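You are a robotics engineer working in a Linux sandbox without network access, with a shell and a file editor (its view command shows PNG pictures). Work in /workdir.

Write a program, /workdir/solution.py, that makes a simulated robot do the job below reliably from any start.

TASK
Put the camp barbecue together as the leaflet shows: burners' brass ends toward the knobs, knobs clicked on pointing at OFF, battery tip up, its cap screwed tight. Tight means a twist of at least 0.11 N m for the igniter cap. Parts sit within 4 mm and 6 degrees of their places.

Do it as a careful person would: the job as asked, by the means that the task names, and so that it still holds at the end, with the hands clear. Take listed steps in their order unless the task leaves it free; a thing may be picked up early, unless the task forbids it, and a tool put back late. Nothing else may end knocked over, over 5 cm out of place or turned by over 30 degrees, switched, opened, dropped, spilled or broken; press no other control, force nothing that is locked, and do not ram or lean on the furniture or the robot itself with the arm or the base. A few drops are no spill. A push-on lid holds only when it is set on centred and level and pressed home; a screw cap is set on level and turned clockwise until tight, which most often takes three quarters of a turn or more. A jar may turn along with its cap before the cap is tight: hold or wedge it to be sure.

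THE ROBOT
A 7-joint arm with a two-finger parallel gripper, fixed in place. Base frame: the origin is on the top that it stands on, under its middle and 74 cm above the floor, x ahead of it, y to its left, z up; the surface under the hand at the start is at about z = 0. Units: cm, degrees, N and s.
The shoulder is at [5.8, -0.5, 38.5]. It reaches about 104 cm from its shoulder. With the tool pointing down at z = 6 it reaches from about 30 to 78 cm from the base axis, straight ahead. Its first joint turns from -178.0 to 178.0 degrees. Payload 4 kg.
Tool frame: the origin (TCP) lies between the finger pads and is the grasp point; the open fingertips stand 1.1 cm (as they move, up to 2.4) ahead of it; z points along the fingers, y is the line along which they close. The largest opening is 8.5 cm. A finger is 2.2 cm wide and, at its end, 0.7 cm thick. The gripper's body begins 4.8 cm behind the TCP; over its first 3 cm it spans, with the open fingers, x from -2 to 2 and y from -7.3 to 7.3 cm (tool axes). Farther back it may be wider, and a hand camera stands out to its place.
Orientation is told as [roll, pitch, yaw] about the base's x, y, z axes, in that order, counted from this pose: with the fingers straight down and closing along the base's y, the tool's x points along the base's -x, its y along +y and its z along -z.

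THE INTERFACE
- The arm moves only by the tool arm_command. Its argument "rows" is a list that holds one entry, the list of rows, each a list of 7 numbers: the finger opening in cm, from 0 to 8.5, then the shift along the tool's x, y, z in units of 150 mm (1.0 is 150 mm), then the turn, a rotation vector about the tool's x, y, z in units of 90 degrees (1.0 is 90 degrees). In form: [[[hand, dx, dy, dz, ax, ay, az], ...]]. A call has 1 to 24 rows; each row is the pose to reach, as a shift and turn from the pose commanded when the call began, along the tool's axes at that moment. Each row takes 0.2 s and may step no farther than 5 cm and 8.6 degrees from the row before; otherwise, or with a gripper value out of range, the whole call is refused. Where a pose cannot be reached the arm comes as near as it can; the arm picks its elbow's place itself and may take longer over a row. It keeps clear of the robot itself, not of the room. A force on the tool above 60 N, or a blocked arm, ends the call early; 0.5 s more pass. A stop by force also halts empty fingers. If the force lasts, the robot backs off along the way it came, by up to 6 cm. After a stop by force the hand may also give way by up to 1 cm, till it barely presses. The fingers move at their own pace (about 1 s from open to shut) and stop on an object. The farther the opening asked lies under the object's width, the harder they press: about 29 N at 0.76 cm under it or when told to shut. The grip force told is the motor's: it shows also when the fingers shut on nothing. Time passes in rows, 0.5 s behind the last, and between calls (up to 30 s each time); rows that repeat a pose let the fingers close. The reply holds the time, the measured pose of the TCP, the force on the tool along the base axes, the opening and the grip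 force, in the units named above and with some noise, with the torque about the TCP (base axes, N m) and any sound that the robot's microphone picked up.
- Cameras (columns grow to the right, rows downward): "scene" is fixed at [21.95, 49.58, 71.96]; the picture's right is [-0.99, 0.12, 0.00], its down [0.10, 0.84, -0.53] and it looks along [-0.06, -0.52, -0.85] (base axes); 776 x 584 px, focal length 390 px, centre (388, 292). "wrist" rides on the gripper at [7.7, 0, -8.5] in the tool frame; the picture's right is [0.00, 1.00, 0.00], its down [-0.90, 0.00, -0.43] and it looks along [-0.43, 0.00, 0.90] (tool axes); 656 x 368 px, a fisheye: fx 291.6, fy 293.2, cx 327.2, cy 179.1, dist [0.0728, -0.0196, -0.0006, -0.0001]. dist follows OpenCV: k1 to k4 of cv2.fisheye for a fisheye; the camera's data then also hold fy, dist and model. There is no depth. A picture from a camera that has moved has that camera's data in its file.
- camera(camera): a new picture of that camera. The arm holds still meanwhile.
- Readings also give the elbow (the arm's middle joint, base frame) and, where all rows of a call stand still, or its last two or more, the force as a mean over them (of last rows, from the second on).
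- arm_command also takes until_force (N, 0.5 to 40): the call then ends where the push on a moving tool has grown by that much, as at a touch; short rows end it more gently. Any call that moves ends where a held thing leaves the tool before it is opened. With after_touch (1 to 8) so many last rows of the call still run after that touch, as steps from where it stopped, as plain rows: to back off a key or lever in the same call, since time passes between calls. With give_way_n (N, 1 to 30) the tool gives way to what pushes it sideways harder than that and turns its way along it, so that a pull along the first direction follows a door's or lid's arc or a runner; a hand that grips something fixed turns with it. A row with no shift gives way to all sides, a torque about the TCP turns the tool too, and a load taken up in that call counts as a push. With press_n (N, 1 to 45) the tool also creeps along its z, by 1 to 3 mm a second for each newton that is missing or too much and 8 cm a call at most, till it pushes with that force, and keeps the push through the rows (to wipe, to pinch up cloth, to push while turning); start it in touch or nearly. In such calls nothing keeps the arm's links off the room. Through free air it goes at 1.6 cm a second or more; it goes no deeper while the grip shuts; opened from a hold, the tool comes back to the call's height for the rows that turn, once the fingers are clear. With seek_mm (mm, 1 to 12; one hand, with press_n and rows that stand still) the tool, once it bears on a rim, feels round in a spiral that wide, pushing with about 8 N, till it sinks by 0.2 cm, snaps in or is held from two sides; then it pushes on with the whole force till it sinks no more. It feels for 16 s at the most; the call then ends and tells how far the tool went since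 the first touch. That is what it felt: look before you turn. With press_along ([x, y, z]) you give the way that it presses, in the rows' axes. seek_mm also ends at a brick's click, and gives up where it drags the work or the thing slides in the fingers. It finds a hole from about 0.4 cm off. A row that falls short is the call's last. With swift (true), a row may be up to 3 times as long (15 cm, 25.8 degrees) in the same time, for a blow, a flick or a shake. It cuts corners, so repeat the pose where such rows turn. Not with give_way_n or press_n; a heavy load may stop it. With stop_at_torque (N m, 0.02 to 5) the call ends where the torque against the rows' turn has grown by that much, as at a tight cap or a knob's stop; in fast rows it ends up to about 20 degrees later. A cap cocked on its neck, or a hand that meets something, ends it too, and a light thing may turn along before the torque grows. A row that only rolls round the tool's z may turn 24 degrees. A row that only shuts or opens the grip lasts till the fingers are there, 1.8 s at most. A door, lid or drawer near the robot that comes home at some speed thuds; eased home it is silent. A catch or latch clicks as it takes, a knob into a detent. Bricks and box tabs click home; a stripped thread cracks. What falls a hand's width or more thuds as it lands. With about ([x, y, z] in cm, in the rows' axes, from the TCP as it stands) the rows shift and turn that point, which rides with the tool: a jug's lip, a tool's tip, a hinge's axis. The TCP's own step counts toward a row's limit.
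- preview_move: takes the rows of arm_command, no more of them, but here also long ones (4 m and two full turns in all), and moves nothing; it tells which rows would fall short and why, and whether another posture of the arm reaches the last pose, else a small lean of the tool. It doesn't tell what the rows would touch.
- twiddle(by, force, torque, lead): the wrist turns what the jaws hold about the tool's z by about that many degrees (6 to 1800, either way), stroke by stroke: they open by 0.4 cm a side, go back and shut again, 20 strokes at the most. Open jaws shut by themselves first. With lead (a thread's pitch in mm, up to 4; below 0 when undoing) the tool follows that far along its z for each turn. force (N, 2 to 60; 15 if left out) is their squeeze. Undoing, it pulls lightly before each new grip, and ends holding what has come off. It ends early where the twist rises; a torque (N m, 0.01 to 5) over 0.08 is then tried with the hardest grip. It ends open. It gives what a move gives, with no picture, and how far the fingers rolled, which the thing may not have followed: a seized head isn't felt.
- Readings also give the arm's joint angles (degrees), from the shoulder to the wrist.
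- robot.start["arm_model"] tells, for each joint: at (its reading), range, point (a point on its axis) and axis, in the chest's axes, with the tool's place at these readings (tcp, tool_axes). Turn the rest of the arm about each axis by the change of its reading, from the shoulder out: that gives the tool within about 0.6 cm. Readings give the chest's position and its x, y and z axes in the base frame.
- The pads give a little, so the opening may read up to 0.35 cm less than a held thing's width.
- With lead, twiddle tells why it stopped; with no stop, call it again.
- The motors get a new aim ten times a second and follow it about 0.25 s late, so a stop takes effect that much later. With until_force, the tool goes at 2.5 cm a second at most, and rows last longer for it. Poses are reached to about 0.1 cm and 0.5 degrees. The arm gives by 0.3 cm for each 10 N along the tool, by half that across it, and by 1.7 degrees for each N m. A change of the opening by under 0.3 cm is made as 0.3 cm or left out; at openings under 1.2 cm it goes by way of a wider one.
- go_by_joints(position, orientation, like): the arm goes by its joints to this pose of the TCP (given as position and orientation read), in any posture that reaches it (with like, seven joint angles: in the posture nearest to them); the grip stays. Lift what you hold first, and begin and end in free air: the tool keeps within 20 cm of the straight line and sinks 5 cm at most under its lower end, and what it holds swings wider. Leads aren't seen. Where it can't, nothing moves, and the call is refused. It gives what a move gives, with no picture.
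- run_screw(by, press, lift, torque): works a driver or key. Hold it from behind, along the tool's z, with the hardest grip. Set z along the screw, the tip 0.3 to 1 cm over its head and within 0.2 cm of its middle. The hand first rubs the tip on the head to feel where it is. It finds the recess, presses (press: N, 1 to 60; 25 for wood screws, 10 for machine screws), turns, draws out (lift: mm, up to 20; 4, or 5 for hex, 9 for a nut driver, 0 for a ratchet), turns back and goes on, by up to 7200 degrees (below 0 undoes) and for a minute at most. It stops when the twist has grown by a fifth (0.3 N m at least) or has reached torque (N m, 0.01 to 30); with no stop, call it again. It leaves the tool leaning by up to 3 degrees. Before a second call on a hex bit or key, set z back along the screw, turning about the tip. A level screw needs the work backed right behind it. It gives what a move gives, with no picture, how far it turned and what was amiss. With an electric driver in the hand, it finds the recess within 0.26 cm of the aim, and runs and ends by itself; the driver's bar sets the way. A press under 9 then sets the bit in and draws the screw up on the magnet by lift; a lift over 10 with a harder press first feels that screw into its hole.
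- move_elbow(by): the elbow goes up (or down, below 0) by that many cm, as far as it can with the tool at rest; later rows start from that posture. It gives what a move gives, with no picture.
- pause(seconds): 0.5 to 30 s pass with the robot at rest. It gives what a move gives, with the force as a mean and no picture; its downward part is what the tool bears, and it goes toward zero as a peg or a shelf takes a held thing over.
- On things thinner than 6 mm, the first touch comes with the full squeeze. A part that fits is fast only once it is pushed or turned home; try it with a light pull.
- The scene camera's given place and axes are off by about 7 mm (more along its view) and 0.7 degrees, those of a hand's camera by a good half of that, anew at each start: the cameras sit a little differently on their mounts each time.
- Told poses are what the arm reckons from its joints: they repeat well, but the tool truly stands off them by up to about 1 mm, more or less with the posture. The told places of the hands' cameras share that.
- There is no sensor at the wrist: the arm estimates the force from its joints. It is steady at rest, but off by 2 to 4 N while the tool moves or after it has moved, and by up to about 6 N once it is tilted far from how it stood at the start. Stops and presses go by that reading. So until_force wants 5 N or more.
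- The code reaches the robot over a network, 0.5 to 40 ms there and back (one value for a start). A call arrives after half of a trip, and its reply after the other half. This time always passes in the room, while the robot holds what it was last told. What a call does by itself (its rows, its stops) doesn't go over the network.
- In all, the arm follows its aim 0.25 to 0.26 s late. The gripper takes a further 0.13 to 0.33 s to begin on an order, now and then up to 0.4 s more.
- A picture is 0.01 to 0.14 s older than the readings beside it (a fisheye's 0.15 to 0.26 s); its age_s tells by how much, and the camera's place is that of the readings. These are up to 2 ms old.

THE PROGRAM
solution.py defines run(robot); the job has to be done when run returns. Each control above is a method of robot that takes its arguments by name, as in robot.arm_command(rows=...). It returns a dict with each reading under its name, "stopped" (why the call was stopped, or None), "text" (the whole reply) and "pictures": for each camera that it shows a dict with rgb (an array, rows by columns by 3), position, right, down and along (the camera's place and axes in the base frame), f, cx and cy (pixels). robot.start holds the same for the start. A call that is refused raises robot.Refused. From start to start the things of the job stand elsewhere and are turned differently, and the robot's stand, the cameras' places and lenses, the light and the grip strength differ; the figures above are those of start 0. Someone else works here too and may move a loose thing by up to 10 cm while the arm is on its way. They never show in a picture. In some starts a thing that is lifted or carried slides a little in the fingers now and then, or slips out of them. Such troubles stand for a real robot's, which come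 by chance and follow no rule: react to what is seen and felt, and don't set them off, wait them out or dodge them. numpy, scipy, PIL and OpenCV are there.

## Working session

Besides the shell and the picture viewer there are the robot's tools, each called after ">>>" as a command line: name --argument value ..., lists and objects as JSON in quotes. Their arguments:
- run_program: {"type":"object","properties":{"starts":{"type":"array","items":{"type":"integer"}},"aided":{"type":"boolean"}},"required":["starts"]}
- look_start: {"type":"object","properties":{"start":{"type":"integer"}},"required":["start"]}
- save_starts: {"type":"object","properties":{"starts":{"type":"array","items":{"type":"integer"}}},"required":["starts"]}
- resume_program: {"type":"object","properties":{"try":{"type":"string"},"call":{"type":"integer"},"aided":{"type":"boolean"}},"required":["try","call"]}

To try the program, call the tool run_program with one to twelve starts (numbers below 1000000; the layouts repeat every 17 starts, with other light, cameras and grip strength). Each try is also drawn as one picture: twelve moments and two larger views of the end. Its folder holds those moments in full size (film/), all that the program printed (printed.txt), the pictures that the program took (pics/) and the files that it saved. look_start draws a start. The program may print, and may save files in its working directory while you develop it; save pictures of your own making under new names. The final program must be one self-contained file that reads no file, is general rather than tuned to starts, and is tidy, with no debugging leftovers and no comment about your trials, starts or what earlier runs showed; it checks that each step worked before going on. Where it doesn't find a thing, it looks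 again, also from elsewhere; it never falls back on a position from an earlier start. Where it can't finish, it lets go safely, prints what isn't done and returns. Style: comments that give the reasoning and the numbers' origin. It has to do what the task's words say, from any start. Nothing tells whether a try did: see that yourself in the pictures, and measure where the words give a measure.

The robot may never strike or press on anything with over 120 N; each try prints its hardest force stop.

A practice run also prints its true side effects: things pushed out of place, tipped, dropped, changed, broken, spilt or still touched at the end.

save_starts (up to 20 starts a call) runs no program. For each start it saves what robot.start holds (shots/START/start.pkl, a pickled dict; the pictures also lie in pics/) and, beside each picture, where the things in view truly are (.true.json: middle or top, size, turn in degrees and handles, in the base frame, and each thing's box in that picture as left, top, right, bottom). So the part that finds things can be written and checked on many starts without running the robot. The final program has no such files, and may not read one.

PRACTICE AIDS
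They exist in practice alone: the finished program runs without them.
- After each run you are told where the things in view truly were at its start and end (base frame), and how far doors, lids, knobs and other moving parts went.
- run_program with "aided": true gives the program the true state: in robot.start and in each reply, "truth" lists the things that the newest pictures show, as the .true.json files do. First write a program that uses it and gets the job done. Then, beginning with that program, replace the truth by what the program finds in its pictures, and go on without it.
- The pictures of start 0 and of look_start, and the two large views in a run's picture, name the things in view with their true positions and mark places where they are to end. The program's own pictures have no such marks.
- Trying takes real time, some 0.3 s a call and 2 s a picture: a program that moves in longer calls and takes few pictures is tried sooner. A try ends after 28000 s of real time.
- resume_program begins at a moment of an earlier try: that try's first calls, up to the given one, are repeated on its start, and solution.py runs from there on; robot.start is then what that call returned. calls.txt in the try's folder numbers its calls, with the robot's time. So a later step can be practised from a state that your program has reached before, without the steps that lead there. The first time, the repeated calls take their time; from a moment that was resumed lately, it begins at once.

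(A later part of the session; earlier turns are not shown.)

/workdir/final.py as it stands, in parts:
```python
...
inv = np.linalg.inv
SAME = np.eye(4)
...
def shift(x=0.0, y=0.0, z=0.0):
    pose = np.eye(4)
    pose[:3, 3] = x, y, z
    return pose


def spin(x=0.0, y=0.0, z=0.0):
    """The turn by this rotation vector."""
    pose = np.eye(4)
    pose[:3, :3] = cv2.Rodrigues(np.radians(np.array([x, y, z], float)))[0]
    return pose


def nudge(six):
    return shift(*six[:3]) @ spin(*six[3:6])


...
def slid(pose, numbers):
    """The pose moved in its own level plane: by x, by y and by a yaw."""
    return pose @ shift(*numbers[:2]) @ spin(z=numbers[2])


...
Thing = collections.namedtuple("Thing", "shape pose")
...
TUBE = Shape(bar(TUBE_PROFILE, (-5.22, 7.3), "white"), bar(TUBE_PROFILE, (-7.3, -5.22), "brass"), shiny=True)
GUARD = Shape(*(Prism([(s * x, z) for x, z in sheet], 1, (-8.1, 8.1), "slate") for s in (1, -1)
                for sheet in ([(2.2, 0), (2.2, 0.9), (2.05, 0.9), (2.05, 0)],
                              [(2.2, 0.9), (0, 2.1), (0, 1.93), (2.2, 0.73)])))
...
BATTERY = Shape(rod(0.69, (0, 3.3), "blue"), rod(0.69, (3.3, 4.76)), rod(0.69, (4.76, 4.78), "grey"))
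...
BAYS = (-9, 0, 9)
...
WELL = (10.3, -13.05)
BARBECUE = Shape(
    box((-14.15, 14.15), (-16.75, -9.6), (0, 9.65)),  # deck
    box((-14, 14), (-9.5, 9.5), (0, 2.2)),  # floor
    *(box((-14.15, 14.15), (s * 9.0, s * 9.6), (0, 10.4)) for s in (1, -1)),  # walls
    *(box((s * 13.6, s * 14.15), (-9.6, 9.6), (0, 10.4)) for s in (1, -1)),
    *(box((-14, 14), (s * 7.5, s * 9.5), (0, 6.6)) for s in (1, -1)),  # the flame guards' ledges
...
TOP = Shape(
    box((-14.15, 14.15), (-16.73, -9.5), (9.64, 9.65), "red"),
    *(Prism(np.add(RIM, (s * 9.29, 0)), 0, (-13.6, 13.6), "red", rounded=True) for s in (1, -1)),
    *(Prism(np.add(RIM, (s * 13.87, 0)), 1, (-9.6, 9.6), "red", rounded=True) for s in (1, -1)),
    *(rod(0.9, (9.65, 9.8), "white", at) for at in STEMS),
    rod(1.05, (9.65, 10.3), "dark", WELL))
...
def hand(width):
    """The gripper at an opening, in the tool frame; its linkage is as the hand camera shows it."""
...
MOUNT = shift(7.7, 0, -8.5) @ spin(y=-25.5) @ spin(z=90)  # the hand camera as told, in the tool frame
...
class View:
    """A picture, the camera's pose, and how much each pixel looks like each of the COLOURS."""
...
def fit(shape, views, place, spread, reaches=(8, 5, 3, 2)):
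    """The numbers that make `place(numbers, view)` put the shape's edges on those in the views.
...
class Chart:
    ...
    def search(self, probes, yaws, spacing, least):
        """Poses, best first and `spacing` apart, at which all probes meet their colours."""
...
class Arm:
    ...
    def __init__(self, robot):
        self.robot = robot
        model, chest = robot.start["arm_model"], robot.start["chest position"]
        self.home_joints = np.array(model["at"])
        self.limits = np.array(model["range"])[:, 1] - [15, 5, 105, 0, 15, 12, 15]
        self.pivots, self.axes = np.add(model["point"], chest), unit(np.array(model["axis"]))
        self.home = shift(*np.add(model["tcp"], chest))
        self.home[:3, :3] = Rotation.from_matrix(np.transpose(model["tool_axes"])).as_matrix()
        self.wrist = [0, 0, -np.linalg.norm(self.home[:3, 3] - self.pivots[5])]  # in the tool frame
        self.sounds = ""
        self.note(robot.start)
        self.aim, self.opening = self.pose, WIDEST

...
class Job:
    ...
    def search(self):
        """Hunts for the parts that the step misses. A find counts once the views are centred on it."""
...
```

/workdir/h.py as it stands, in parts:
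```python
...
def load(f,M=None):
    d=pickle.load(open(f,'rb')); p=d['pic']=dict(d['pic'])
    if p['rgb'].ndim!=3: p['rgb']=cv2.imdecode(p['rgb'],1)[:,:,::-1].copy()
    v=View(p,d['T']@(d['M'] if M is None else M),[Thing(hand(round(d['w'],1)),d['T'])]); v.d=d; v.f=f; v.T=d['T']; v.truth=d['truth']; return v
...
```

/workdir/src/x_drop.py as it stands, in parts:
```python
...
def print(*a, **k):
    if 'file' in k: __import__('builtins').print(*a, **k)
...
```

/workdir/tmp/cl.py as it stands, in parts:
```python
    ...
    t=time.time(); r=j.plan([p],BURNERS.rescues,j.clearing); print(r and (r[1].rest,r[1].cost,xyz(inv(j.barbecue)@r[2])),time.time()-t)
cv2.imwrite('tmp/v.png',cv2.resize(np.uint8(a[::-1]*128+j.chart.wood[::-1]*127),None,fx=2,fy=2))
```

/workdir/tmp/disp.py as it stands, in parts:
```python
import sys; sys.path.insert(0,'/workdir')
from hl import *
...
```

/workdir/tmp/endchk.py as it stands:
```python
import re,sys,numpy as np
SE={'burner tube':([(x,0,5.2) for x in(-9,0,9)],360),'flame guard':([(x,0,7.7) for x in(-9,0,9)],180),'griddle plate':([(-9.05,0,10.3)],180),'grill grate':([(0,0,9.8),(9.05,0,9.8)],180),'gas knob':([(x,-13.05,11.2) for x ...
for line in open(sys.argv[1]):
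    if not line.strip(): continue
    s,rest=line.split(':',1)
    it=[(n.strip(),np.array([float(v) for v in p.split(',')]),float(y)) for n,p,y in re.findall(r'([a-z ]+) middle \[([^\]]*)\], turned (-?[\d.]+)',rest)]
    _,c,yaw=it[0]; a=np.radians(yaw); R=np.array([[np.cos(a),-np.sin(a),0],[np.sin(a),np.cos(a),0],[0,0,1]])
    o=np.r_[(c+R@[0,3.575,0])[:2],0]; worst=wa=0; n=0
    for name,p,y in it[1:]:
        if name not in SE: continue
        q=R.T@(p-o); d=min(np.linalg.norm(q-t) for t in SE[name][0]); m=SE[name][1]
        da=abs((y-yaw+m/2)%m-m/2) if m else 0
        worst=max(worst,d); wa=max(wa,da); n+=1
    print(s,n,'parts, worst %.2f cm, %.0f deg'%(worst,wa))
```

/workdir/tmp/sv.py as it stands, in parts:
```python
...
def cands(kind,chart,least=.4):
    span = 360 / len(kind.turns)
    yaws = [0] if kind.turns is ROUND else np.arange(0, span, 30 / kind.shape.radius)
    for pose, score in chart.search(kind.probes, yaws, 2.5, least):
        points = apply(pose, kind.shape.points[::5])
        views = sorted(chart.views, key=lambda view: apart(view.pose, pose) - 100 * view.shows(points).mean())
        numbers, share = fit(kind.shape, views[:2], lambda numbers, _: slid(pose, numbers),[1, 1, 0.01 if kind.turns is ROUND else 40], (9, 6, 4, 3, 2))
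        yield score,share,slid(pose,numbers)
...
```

```bash
cd /workdir; cat > tmp/hid.py <<'EOF'
# hidden parts: finds the pictures that show all three burners / guards / the battery seated, measures them, draws a sheet
import sys,re,glob,json; sys.path.insert(0,'/workdir')
from final import *
np.set_printoptions(precision=2,suppress=True)
rows=[]
for line in open(sys.argv[1]):
    if not line.strip(): continue
    s=line.split(':')[0]; p,y=re.search(r'middle \[([^\]]*)\], turned (-?[\d.]+)',line).groups(); c=[float(v) for v in p.split(',')]
    B=shift(c[0],c[1])@spin(z=float(y))@shift(y=3.575)
    R=sorted(glob.glob(f'runs/*_start{s}'))[-1]; cands=[]
    for f in sorted(glob.glob(R+'/pics/*_wrist.json')):
        d=json.load(open(f)); P=np.eye(4); P[:3]=np.transpose([d[k] for k in('right','down','along','position')])
        T=inv(B)@P@inv(MOUNT)
        if abs(T[2,3]-21)<.6 and abs(T[0,3])<12 and -14.5<T[1,3]<1 and (abs(T[1,3])<1 or abs(T[1,3]+13.05)<1): cands.append((f,d,P,T))
    def at(x,y): return [c for c in cands if abs(c[3][0,3]-x)<1 and abs(c[3][1,3]-y)<1]
    picks=[(at(9,0)[-3],TUBE,[shift(x,0,4.4) for x in BAYS]),(at(9,0)[-2],GUARD,[shift(x,0,6.6) for x in BAYS]),(at(*WELL)[-2],BATTERY,[shift(*WELL,6.8)])]
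    row=[]; out=[]
    for (f,d,P,T),shape,seats in picks:
        d['rgb']=cv2.imread(f[:-4]+'png')[:,:,::-1].copy(); v=View(d,P,[Thing(hand(8.5),P@inv(MOUNT))])
        n,q=fit(TOP,[v],lambda n,_:B@nudge(n),[1,1,.5,1,1,1],(12,8,5,3,2)); B2=B@nudge(n)
        v.screens=[Thing(BARBECUE,B2)]
        for st in seats:
            n,q=fit(shape,[v],lambda n,_:slid(B2@st,n),[.5,.5,10 if shape.long else .01]); out.append(f'{np.hypot(*n[:2]):.2f}/{n[2]:.0f}')
        im=d['rgb'][0:300,108:548]; im=np.uint8(255*(im/255.)**.7); im=cv2.putText(im.copy(),f'{s} {f.split("/")[-1][:3]}',(3,290),0,.6,(0,0,255),2); row.append(im)
    print(s,' '.join(out)); rows.append(np.hstack(row))
cv2.imwrite('tmp/v.png',np.vstack(rows)[:,:,::-1])
EOF
export OMP_NUM_THREADS=1 OPENBLAS_NUM_THREADS=1; python tmp/hid.py tmp/e41.txt
```

```text
201 0.49/0 0.05/-1 0.09/-1 1.05/-1 0.50/-0 0.15/1 0.06/-0
202 0.11/-0 0.08/0 0.09/-0 0.10/0 0.12/0 0.11/0 0.05/-0
203 0.04/-0 0.05/0 0.10/-1 0.12/0 0.05/-0 0.05/0 0.05/-0
204 0.10/-0 0.03/0 0.09/-0 0.10/-0 0.03/-0 0.08/-0 0.20/0
205 0.03/1 0.04/0 0.06/-0 0.10/-0 0.11/-0 0.07/0 0.19/-0
206 0.06/0 0.03/0 0.08/-0 0.08/0 0.04/0 0.05/0 0.05/0
```

View /workdir/tmp/v.png

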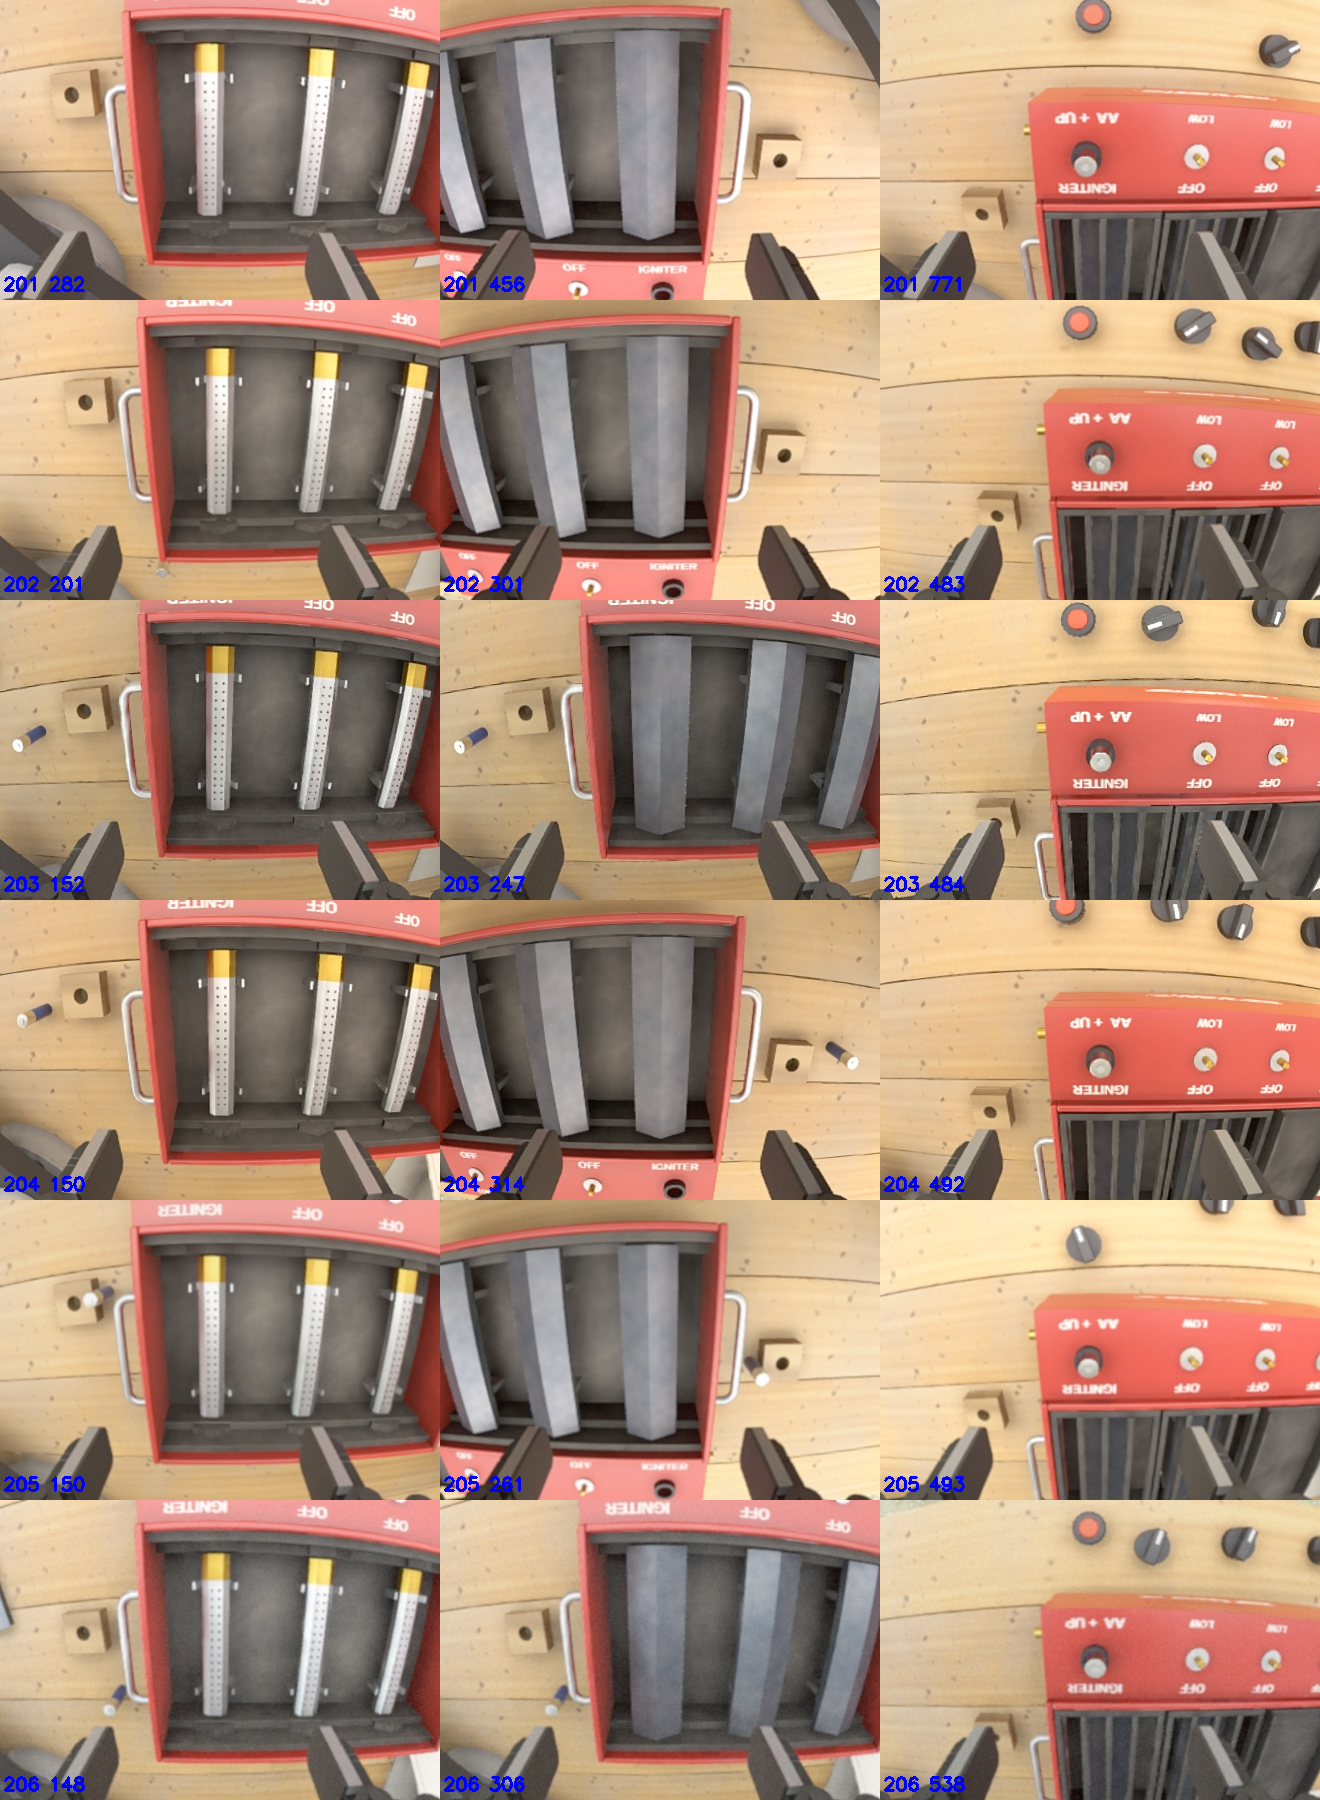

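```bash
cd /workdir; cat > tmp/hid2.py <<'EOF'
# each hidden part, measured in the picture taken straight over its seat
import sys,re,glob,json; sys.path.insert(0,'/workdir')
from final import *
np.set_printoptions(precision=2,suppress=True)
for line in open(sys.argv[1]):
    if not line.strip(): continue
    s=line.split(':')[0]; p,y=re.search(r'middle \[([^\]]*)\], turned (-?[\d.]+)',line).groups(); c=[float(v) for v in p.split(',')]
    B=shift(c[0],c[1])@spin(z=float(y))@shift(y=3.575)
    R=sorted(glob.glob(f'runs/*_start{s}'))[-1]; L=[]
    for f in sorted(glob.glob(R+'/pics/*_wrist.json'),key=lambda f:int(f.split('/')[-1].split('_')[0])):
        d=json.load(open(f)); P=np.eye(4); P[:3]=np.transpose([d[k] for k in('right','down','along','position')]); L.append((f,d,P,inv(B)@P@inv(MOUNT)))
    def view(c,M=SAME):
        f,d,P,T=c; d=dict(d); d['rgb']=cv2.imread(f[:-4]+'png')[:,:,::-1].copy(); return View(d,P@M,[Thing(hand(8.5),P@inv(MOUNT))])
    vs=[view(c) for c in L[1:5]]
    n,q=fit(TOP,vs,lambda n,v:v.pose@inv(v.pose@nudge(n[3:]))@slid(B,n),[.2,.2,1,1,1,1,2,2,2],(16,12,8,5,3,2,2)); B=slid(B,n); M=nudge(n[3:]); out=[]
    for shape,z,k in((TUBE,4.4,0),(GUARD,6.6,1)):
        for x in BAYS:
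            cs=[c for c in L if abs(c[3][2,3]-21)<.6 and abs(c[3][0,3]-x)<1 and abs(c[3][1,3])<1]
            v=view(cs[k-3],M); n,q=fit(TOP,[v],lambda n,_:slid(B,n),[.1,.1,.1]); B2=slid(B,n); v.screens=[Thing(BARBECUE,B2)]
            n,q=fit(shape,[v],lambda n,_:slid(B2@shift(x,0,z),n),[.5,.5,10]); out.append(f'{np.hypot(*n[:2]):.2f}/{n[2]:.0f}({q:.1f})')
    print(s,' '.join(out))
EOF
export OMP_NUM_THREADS=1 OPENBLAS_NUM_THREADS=1; python tmp/hid2.py tmp/e41.txt
```

```text
201 0.09/-0(0.6) 0.09/0(0.8) 0.04/-0(0.8) 0.10/0(0.2) 0.04/0(0.2) 0.11/-0(0.4)
202 0.11/-0(0.6) 0.11/0(0.7) 0.10/-0(0.7) 0.02/0(0.3) 0.01/0(0.4) 0.14/0(0.5)
203 0.06/-0(0.7) 0.04/0(0.9) 0.09/-1(0.8) 0.04/0(0.4) 0.10/-0(0.4) 0.05/0(0.4)
204 0.10/-0(0.7) 0.03/0(0.8) 0.03/-0(0.8) 0.03/-0(0.4) 0.10/-0(0.4) 0.07/-0(0.5)
205 0.02/1(0.7) 0.02/-0(0.7) 0.07/-0(0.6) 0.06/-0(0.3) 0.10/-0(0.4) 0.07/0(0.4)
206 0.02/0(0.6) 0.07/0(0.7) 0.09/0(0.7) 0.03/-0(0.3) 0.01/0(0.3) 0.10/0(0.4)
```

>>> run_program --starts '[207,208,209,210,211,212]'

```text
start 207: the program ran to its end; ended at 884 s after 513 calls; force stops 0; side effects: none; picture: runs/042_start207/film.png
truly, at the start (base frame, cm): camp barbecue middle [47.1, 1.8, 5.5], turned 135.0 degrees; burner tube middle [39.9, 24.1, 0.8], turned 133.0 degrees; burner tube middle [37.7, 28.8, 0.8], turned 134.0 degrees; burner tube middle [30.8, 29.6, 0.8], turned 145.0 degrees; flame guard middle [21.9, 31.7, 1.1], turned 144.0 degrees; flame guard middle [6.8, 40.5, 1.1], turned 14.0 degrees; flame guard middle [17.7, 55.1, 1.1], turned 59.0 degrees; griddle plate middle [67.9, -10.4, 1.1], turned 132.0 degrees; grill grate middle [78.6, -23.6, 0.6], turned 134.0 degrees; grill grate middle [94.8, -29.7, 0.6], turned -19.0 degrees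; igniter battery middle [26.5, 10.5, 2.5], turned 179.0 degrees; gas knob middle [69.4, 5.5, 1.4], turned 152.0 degrees; gas knob middle [63.4, 14.8, 1.4], turned 18.0 degrees; gas knob middle [55.6, 17.0, 1.4], turned 130.0 degrees; igniter cap middle [48.6, 23.7, 1.5], turned 124.0 degrees; battery block middle [30.0, 16.6, 1.1], turned 135.0 degrees
truly, at the end (base frame, cm): camp barbecue middle [47.1, 1.8, 5.5], turned 135.0 degrees; burner tube middle [51.0, -7.1, 5.2], turned 135.0 degrees; flame guard middle [44.6, -0.7, 7.7], turned -45.0 degrees; flame guard middle [38.2, 5.7, 7.7], turned 135.0 degrees; griddle plate middle [51.1, -7.1, 10.3], turned -45.0 degrees; grill grate middle [44.7, -0.7, 9.8], turned 135.0 degrees; grill grate middle [38.2, 5.7, 9.8], turned -45.0 degrees; gas knob middle [52.0, 10.3, 11.2], turned 135.0 degrees; gas knob middle [56.6, 5.7, 11.2], turned 135.0 degrees; gas knob middle [61.2, 1.2, 11.2], turned 135.0 degrees; igniter cap middle [46.5, 15.8, 11.2], turned 126.0 degrees; battery block middle [30.0, 16.6, 1.1], turned 135.0 degrees
The barbecue is put together.

start 208: the program ran to its end; ended at 1821 s after 989 calls; force stops 0; side effects: none; picture: runs/042_start208/film.png
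truly, at the start (base frame, cm): camp barbecue middle [47.1, 1.8, 5.5], turned 135.0 degrees; burner tube middle [43.7, 26.8, 0.8], turned 136.0 degrees; burner tube middle [35.7, 27.2, 0.8], turned 131.0 degrees; burner tube middle [34.1, 33.3, 0.8], turned 142.0 degrees; flame guard middle [29.8, 37.5, 1.1], turned 134.0 degrees; flame guard middle [20.8, 44.5, 1.1], turned 138.0 degrees; flame guard middle [7.7, 51.7, 1.1], turned -26.0 degrees; griddle plate middle [72.5, -6.7, 1.1], turned 135.0 degrees; grill grate middle [76.2, -20.8, 0.6], turned -53.0 degrees; grill grate middle [90.3, -36.3, 0.6], turned -67.0 degrees; igniter battery middle [24.5, 22.0, 2.5], turned -56.0 degrees; gas knob middle [68.6, 4.8, 1.4], turned 102.0 degrees; gas knob middle [63.5, 12.9, 1.4], turned -119.0 degrees; gas knob middle [62.2, 19.7, 1.4], turned 128.0 degrees; igniter cap middle [53.5, 19.8, 1.5], turned -70.0 degrees; battery block middle [30.1, 16.6, 1.1], turned 135.0 degrees
truly, at the end (base frame, cm): camp barbecue middle [47.1, 1.8, 5.5], turned 135.0 degrees; flame guard middle [44.6, -0.7, 7.7], turned 135.0 degrees; flame guard middle [38.2, 5.7, 7.7], turned -45.0 degrees; griddle plate middle [51.0, -7.1, 10.3], turned -45.0 degrees; grill grate middle [44.7, -0.8, 9.8], turned -45.0 degrees; grill grate middle [38.2, 5.6, 9.8], turned -45.0 degrees; gas knob middle [56.6, 5.7, 11.2], turned 135.0 degrees; gas knob middle [52.1, 10.3, 11.2], turned 135.0 degrees; gas knob middle [61.2, 1.1, 11.2], turned 135.0 degrees; igniter cap middle [46.5, 15.8, 11.2], turned -67.0 degrees; battery block middle [30.1, 16.6, 1.1], turned 135.0 degrees
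Looking again, since stopped in row 4: the held thing left the tool; the commanded pose is now the measured one
Looking again, since the fingers met something on their way to the burner
Looking again, since stopped in row 5: the held thing left the tool; the commanded pose is now the measured one
Looking again, since the fingers met something on their way to the burner
Looking again, since stopped in row 6: the held thing left the tool; the commanded pose is now the measured one
Looking again, since no grate is to be seen
The barbecue is put together.

start 209: the program ran to its end; ended at 926 s after 513 calls; force stops 0; side effects: none; picture: runs/042_start209/film.png
truly, at the start (base frame, cm): camp barbecue middle [39.6, -6.0, 5.5], turned 134.0 degrees; burner tube middle [35.9, 19.3, 0.8], turned 131.0 degrees; burner tube middle [31.5, 22.2, 0.8], turned 132.0 degrees; burner tube middle [26.7, 24.8, 0.8], turned 139.0 degrees; flame guard middle [20.5, 27.5, 1.1], turned 142.0 degrees; flame guard middle [5.8, 29.7, 1.1], turned 130.0 degrees; flame guard middle [4.5, 45.3, 1.1], turned -20.0 degrees; griddle plate middle [66.8, -12.9, 1.1], turned 141.0 degrees; grill grate middle [74.6, -23.5, 0.6], turned 144.0 degrees; grill grate middle [86.2, -40.9, 0.6], turned -177.0 degrees; igniter battery middle [14.1, 0.0, 2.5], turned 59.0 degrees; gas knob middle [63.1, -0.1, 1.4], turned 170.0 degrees; gas knob middle [54.1, 9.4, 1.4], turned 89.0 degrees; gas knob middle [48.6, 14.8, 1.4], turned 32.0 degrees; igniter cap middle [46.1, 19.8, 1.5], turned -46.0 degrees; leaflet middle [61.7, -47.9, 13.3], turned 130.0 degrees
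truly, at the end (base frame, cm): camp barbecue middle [39.6, -6.0, 5.5], turned 134.0 degrees; flame guard middle [30.8, -2.0, 7.7], turned 134.0 degrees; flame guard middle [37.0, -8.4, 7.7], turned -46.0 degrees; griddle plate middle [43.3, -15.0, 10.3], turned -47.0 degrees; grill grate middle [37.0, -8.4, 9.8], turned 134.0 degrees; grill grate middle [30.8, -1.9, 9.8], turned -46.0 degrees; gas knob middle [44.7, 2.4, 11.2], turned 133.0 degrees; gas knob middle [53.7, -7.0, 11.2], turned 133.0 degrees; gas knob middle [49.2, -2.3, 11.2], turned 133.0 degrees; igniter cap middle [39.3, 8.1, 11.2], turned 116.0 degrees; battery block middle [23.0, 9.6, 1.1], turned 135.0 degrees
The barbecue is put together.

start 210: the program ran to its end; ended at 936 s after 522 calls; force stops 0; side effects: none; picture: runs/042_start210/film.png
truly, at the start (base frame, cm): camp barbecue middle [45.6, 0.3, 5.5], turned 133.0 degrees; burner tube middle [41.5, 25.9, 0.8], turned 134.0 degrees; burner tube middle [38.3, 29.7, 0.8], turned 135.0 degrees; burner tube middle [32.6, 32.0, 0.8], turned 126.0 degrees; flame guard middle [28.1, 36.7, 1.1], turned 137.0 degrees; flame guard middle [21.4, 41.3, 1.1], turned 129.0 degrees; flame guard middle [17.4, 55.4, 1.1], turned 49.0 degrees; griddle plate middle [71.1, -7.4, 1.1], turned 135.0 degrees; grill grate middle [77.2, -18.2, 0.6], turned -50.0 degrees; grill grate middle [93.8, -26.0, 0.6], turned -125.0 degrees; igniter battery middle [26.3, 11.6, 2.5], turned 5.0 degrees; gas knob middle [68.5, 11.1, 1.4], turned 78.0 degrees; gas knob middle [60.4, 12.1, 1.4], turned -139.0 degrees; gas knob middle [58.5, 17.6, 1.4], turned 130.0 degrees; igniter cap middle [55.3, 22.6, 1.5], turned -137.0 degrees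; leaflet middle [60.8, -43.4, 13.3], turned 144.0 degrees
truly, at the end (base frame, cm): camp barbecue middle [45.6, 0.3, 5.5], turned 133.0 degrees; burner tube middle [49.0, -8.8, 5.2], turned 133.0 degrees; flame guard middle [42.9, -2.1, 7.7], turned 133.0 degrees; flame guard middle [36.8, 4.5, 7.7], turned 133.0 degrees; griddle plate middle [49.1, -8.8, 10.3], turned -47.0 degrees; grill grate middle [43.0, -2.2, 9.8], turned -47.0 degrees; grill grate middle [36.8, 4.5, 9.8], turned -47.0 degrees; gas knob middle [55.3, 3.8, 11.2], turned 134.0 degrees; gas knob middle [50.8, 8.6, 11.2], turned 135.0 degrees; gas knob middle [59.7, -1.0, 11.2], turned 133.0 degrees; igniter cap middle [45.6, 14.3, 11.2], turned -45.0 degrees; battery block middle [30.0, 16.6, 1.1], turned 135.0 degrees
The barbecue is put together.

start 211: the program ran to its end; ended at 1037 s after 601 calls; force stops 0; side effects: none; picture: runs/042_start211/film.png
truly, at the start (base frame, cm): camp barbecue middle [46.1, -6.7, 5.5], turned 136.0 degrees; burner tube middle [38.3, 17.9, 0.8], turned 141.0 degrees; burner tube middle [40.0, 33.5, 0.8], turned -143.0 degrees; burner tube middle [28.6, 18.1, 0.8], turned -57.0 degrees; flame guard middle [25.9, 26.8, 1.1], turned 142.0 degrees; flame guard middle [24.0, 34.7, 1.1], turned 135.0 degrees; flame guard middle [8.9, 41.1, 1.1], turned 116.0 degrees; griddle plate middle [67.3, -19.8, 1.1], turned 139.0 degrees; grill grate middle [82.0, -24.6, 0.6], turned 133.0 degrees; grill grate middle [88.2, -37.5, 0.6], turned 150.0 degrees; igniter battery middle [24.4, 5.8, 2.5], turned 155.0 degrees; gas knob middle [68.3, -4.5, 1.4], turned 153.0 degrees; gas knob middle [65.5, 5.8, 1.4], turned 103.0 degrees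; gas knob middle [55.3, 12.0, 1.4], turned 180.0 degrees; igniter cap middle [47.8, 17.1, 1.5], turned -95.0 degrees; battery block middle [30.1, 9.6, 1.1], turned 135.0 degrees
truly, at the end (base frame, cm): camp barbecue middle [46.1, -6.7, 5.5], turned 136.0 degrees; burner tube middle [50.1, -15.5, 5.2], turned 136.0 degrees; flame guard middle [43.7, -9.3, 7.7], turned 136.0 degrees; flame guard middle [37.2, -3.0, 7.7], turned 136.0 degrees; griddle plate middle [50.2, -15.7, 10.3], turned -44.0 degrees; grill grate middle [43.7, -9.4, 9.8], turned 136.0 degrees; grill grate middle [37.2, -3.0, 9.8], turned 136.0 degrees; gas knob middle [50.9, 1.9, 11.2], turned 136.0 degrees; gas knob middle [55.6, -2.6, 11.2], turned 136.0 degrees; gas knob middle [60.3, -7.2, 11.2], turned 136.0 degrees; igniter cap middle [45.3, 7.3, 11.2], turned -93.0 degrees; battery block middle [30.1, 9.6, 1.1], turned 135.0 degrees
Looking again, since the flame guard is no longer where it lay
The barbecue is put together.

start 212: the program ran to its end; ended at 874 s after 504 calls; force stops 0; side effects: none; picture: runs/042_start212/film.png
truly, at the start (base frame, cm): camp barbecue middle [44.4, 5.8, 5.5], turned 133.0 degrees; burner tube middle [37.8, 28.6, 0.8], turned 136.0 degrees; burner tube middle [33.2, 31.2, 0.8], turned 137.0 degrees; burner tube middle [28.4, 35.5, 0.8], turned -26.0 degrees; flame guard middle [24.4, 42.2, 1.1], turned 134.0 degrees; flame guard middle [14.1, 42.4, 1.1], turned 133.0 degrees; flame guard middle [6.7, 52.9, 1.1], turned 165.0 degrees; griddle plate middle [66.0, -6.8, 1.1], turned 131.0 degrees; grill grate middle [79.8, -14.1, 0.6], turned 134.0 degrees; grill grate middle [88.4, -27.6, 0.6], turned 171.0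 degrees; igniter battery middle [21.5, 21.6, 2.5], turned 34.0 degrees; gas knob middle [68.3, 11.1, 1.4], turned 145.0 degrees; gas knob middle [61.2, 14.9, 1.4], turned 126.0 degrees; gas knob middle [55.5, 19.9, 1.4], turned -72.0 degrees; igniter cap middle [48.1, 30.4, 1.5], turned 23.0 degrees; battery block middle [26.5, 20.2, 1.1], turned 135.0 degrees
truly, at the end (base frame, cm): camp barbecue middle [44.4, 5.8, 5.5], turned 133.0 degrees; burner tube middle [47.9, -3.2, 5.2], turned 133.0 degrees; flame guard middle [41.8, 3.3, 7.7], turned 133.0 degrees; flame guard middle [35.7, 9.9, 7.7], turned 133.0 degrees; griddle plate middle [47.9, -3.4, 10.3], turned -47.0 degrees; grill grate middle [41.8, 3.4, 9.8], turned 133.0 degrees; grill grate middle [35.6, 10.0, 9.8], turned 133.0 degrees; gas knob middle [54.1, 9.3, 11.2], turned 133.0 degrees; gas knob middle [58.5, 4.5, 11.2], turned 133.0 degrees; gas knob middle [49.6, 14.1, 11.2], turned 133.0 degrees; igniter cap middle [44.3, 19.8, 11.2], turned 57.0 degrees; battery block middle [26.5, 20.2, 1.1], turned 135.0 degrees
The barbecue is put together.
```

```bash
cd /workdir; cat > tmp/e42.txt <<'EOF'
207: camp barbecue middle [47.1, 1.8, 5.5], turned 135.0 degrees; burner tube middle [51.0, -7.1, 5.2], turned 135.0 degrees; flame guard middle [44.6, -0.7, 7.7], turned -45.0 degrees; flame guard middle [38.2, 5.7, 7.7], turned 135.0 degrees; griddle plate middle [51.1, -7.1, 10.3], turned -45.0 degrees; grill grate middle [44.7, -0.7, 9.8], turned 135.0 degrees; grill grate middle [38.2, 5.7, 9.8], turned -45.0 degrees; gas knob middle [52.0, 10.3, 11.2], turned 135.0 degrees; gas knob middle [56.6, 5.7, 11.2], turned 135.0 degrees; gas knob middle [61.2, 1.2, 11.2], turned 135.0 degrees; igniter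 cap middle [46.5, 15.8, 11.2], turned 126.0 degrees
208: camp barbecue middle [47.1, 1.8, 5.5], turned 135.0 degrees; flame guard middle [44.6, -0.7, 7.7], turned 135.0 degrees; flame guard middle [38.2, 5.7, 7.7], turned -45.0 degrees; griddle plate middle [51.0, -7.1, 10.3], turned -45.0 degrees; grill grate middle [44.7, -0.8, 9.8], turned -45.0 degrees; grill grate middle [38.2, 5.6, 9.8], turned -45.0 degrees; gas knob middle [56.6, 5.7, 11.2], turned 135.0 degrees; gas knob middle [52.1, 10.3, 11.2], turned 135.0 degrees; gas knob middle [61.2, 1.1, 11.2], turned 135.0 degrees; igniter cap middle [46.5, 15.8, 11.2], turned -67.0 degrees
209: camp barbecue middle [39.6, -6.0, 5.5], turned 134.0 degrees; flame guard middle [30.8, -2.0, 7.7], turned 134.0 degrees; flame guard middle [37.0, -8.4, 7.7], turned -46.0 degrees; griddle plate middle [43.3, -15.0, 10.3], turned -47.0 degrees; grill grate middle [37.0, -8.4, 9.8], turned 134.0 degrees; grill grate middle [30.8, -1.9, 9.8], turned -46.0 degrees; gas knob middle [44.7, 2.4, 11.2], turned 133.0 degrees; gas knob middle [53.7, -7.0, 11.2], turned 133.0 degrees; gas knob middle [49.2, -2.3, 11.2], turned 133.0 degrees; igniter cap middle [39.3, 8.1, 11.2], turned 116.0 degrees
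210: camp barbecue middle [45.6, 0.3, 5.5], turned 133.0 degrees; burner tube middle [49.0, -8.8, 5.2], turned 133.0 degrees; flame guard middle [42.9, -2.1, 7.7], turned 133.0 degrees; flame guard middle [36.8, 4.5, 7.7], turned 133.0 degrees; griddle plate middle [49.1, -8.8, 10.3], turned -47.0 degrees; grill grate middle [43.0, -2.2, 9.8], turned -47.0 degrees; grill grate middle [36.8, 4.5, 9.8], turned -47.0 degrees; gas knob middle [55.3, 3.8, 11.2], turned 134.0 degrees; gas knob middle [50.8, 8.6, 11.2], turned 135.0 degrees; gas knob middle [59.7, -1.0, 11.2], turned 133.0 degrees; igniter cap middle [45.6, 14.3, 11.2], turned -45.0 degrees
211: camp barbecue middle [46.1, -6.7, 5.5], turned 136.0 degrees; burner tube middle [50.1, -15.5, 5.2], turned 136.0 degrees; flame guard middle [43.7, -9.3, 7.7], turned 136.0 degrees; flame guard middle [37.2, -3.0, 7.7], turned 136.0 degrees; griddle plate middle [50.2, -15.7, 10.3], turned -44.0 degrees; grill grate middle [43.7, -9.4, 9.8], turned 136.0 degrees; grill grate middle [37.2, -3.0, 9.8], turned 136.0 degrees; gas knob middle [50.9, 1.9, 11.2], turned 136.0 degrees; gas knob middle [55.6, -2.6, 11.2], turned 136.0 degrees; gas knob middle [60.3, -7.2, 11.2], turned 136.0 degrees; igniter cap middle [45.3, 7.3, 11.2], turned -93.0 degrees
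212: camp barbecue middle [44.4, 5.8, 5.5], turned 133.0 degrees; burner tube middle [47.9, -3.2, 5.2], turned 133.0 degrees; flame guard middle [41.8, 3.3, 7.7], turned 133.0 degrees; flame guard middle [35.7, 9.9, 7.7], turned 133.0 degrees; griddle plate middle [47.9, -3.4, 10.3], turned -47.0 degrees; grill grate middle [41.8, 3.4, 9.8], turned 133.0 degrees; grill grate middle [35.6, 10.0, 9.8], turned 133.0 degrees; gas knob middle [54.1, 9.3, 11.2], turned 133.0 degrees; gas knob middle [58.5, 4.5, 11.2], turned 133.0 degrees; gas knob middle [49.6, 14.1, 11.2], turned 133.0 degrees; igniter cap middle [44.3, 19.8, 11.2], turned 57.0 degrees
EOF
export OMP_NUM_THREADS=1 OPENBLAS_NUM_THREADS=1; python tmp/endchk.py tmp/e42.txt; python tmp/hid2.py tmp/e42.txt; sed -i "s#sorted(glob.glob(R+'/pics/\*_wrist.json')):#sorted(glob.glob(R+'/pics/*_wrist.json'),key=lambda f:int(f.split('/')[-1].split('_')[0])):#" tmp/hid.py; python tmp/hid.py tmp/e42.txt >/dev/null
```

```text
207 10 parts, worst 0.13 cm, 0 deg
208 9 parts, worst 0.15 cm, 0 deg
209 9 parts, worst 0.12 cm, 1 deg
210 10 parts, worst 0.15 cm, 2 deg
211 10 parts, worst 0.16 cm, 0 deg
212 10 parts, worst 0.15 cm, 0 deg
207 0.21/-2(0.3) 0.32/-2(0.4) 0.29/2(0.3) 0.08/-0(0.3) 0.03/-0(0.4) 0.07/-0(0.4)
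208 0.09/-0(0.8) 0.02/-0(0.8) 0.10/-0(0.8) 0.02/-0(0.3) 0.01/-0(0.4) 0.06/0(0.4)
209 0.11/-0(0.7) 0.07/-0(0.8) 0.06/-1(0.7) 0.03/0(0.2) 0.03/-0(0.2) 0.06/-0(0.4)
210 0.04/0(0.7) 0.07/0(0.7) 0.14/-2(0.4) 0.02/-0(0.3) 0.03/0(0.4) 0.08/0(0.4)
211 0.28/-2(0.4) 0.22/-2(0.4) 0.07/0(0.6) 0.12/0(0.5) 0.08/0(0.3) 0.05/0(0.4)
212 0.08/0(0.5) 0.04/-0(0.6) 0.11/-0(0.6) 0.03/-0(0.2) 0.02/-0(0.2) 0.05/-0(0.2)
```

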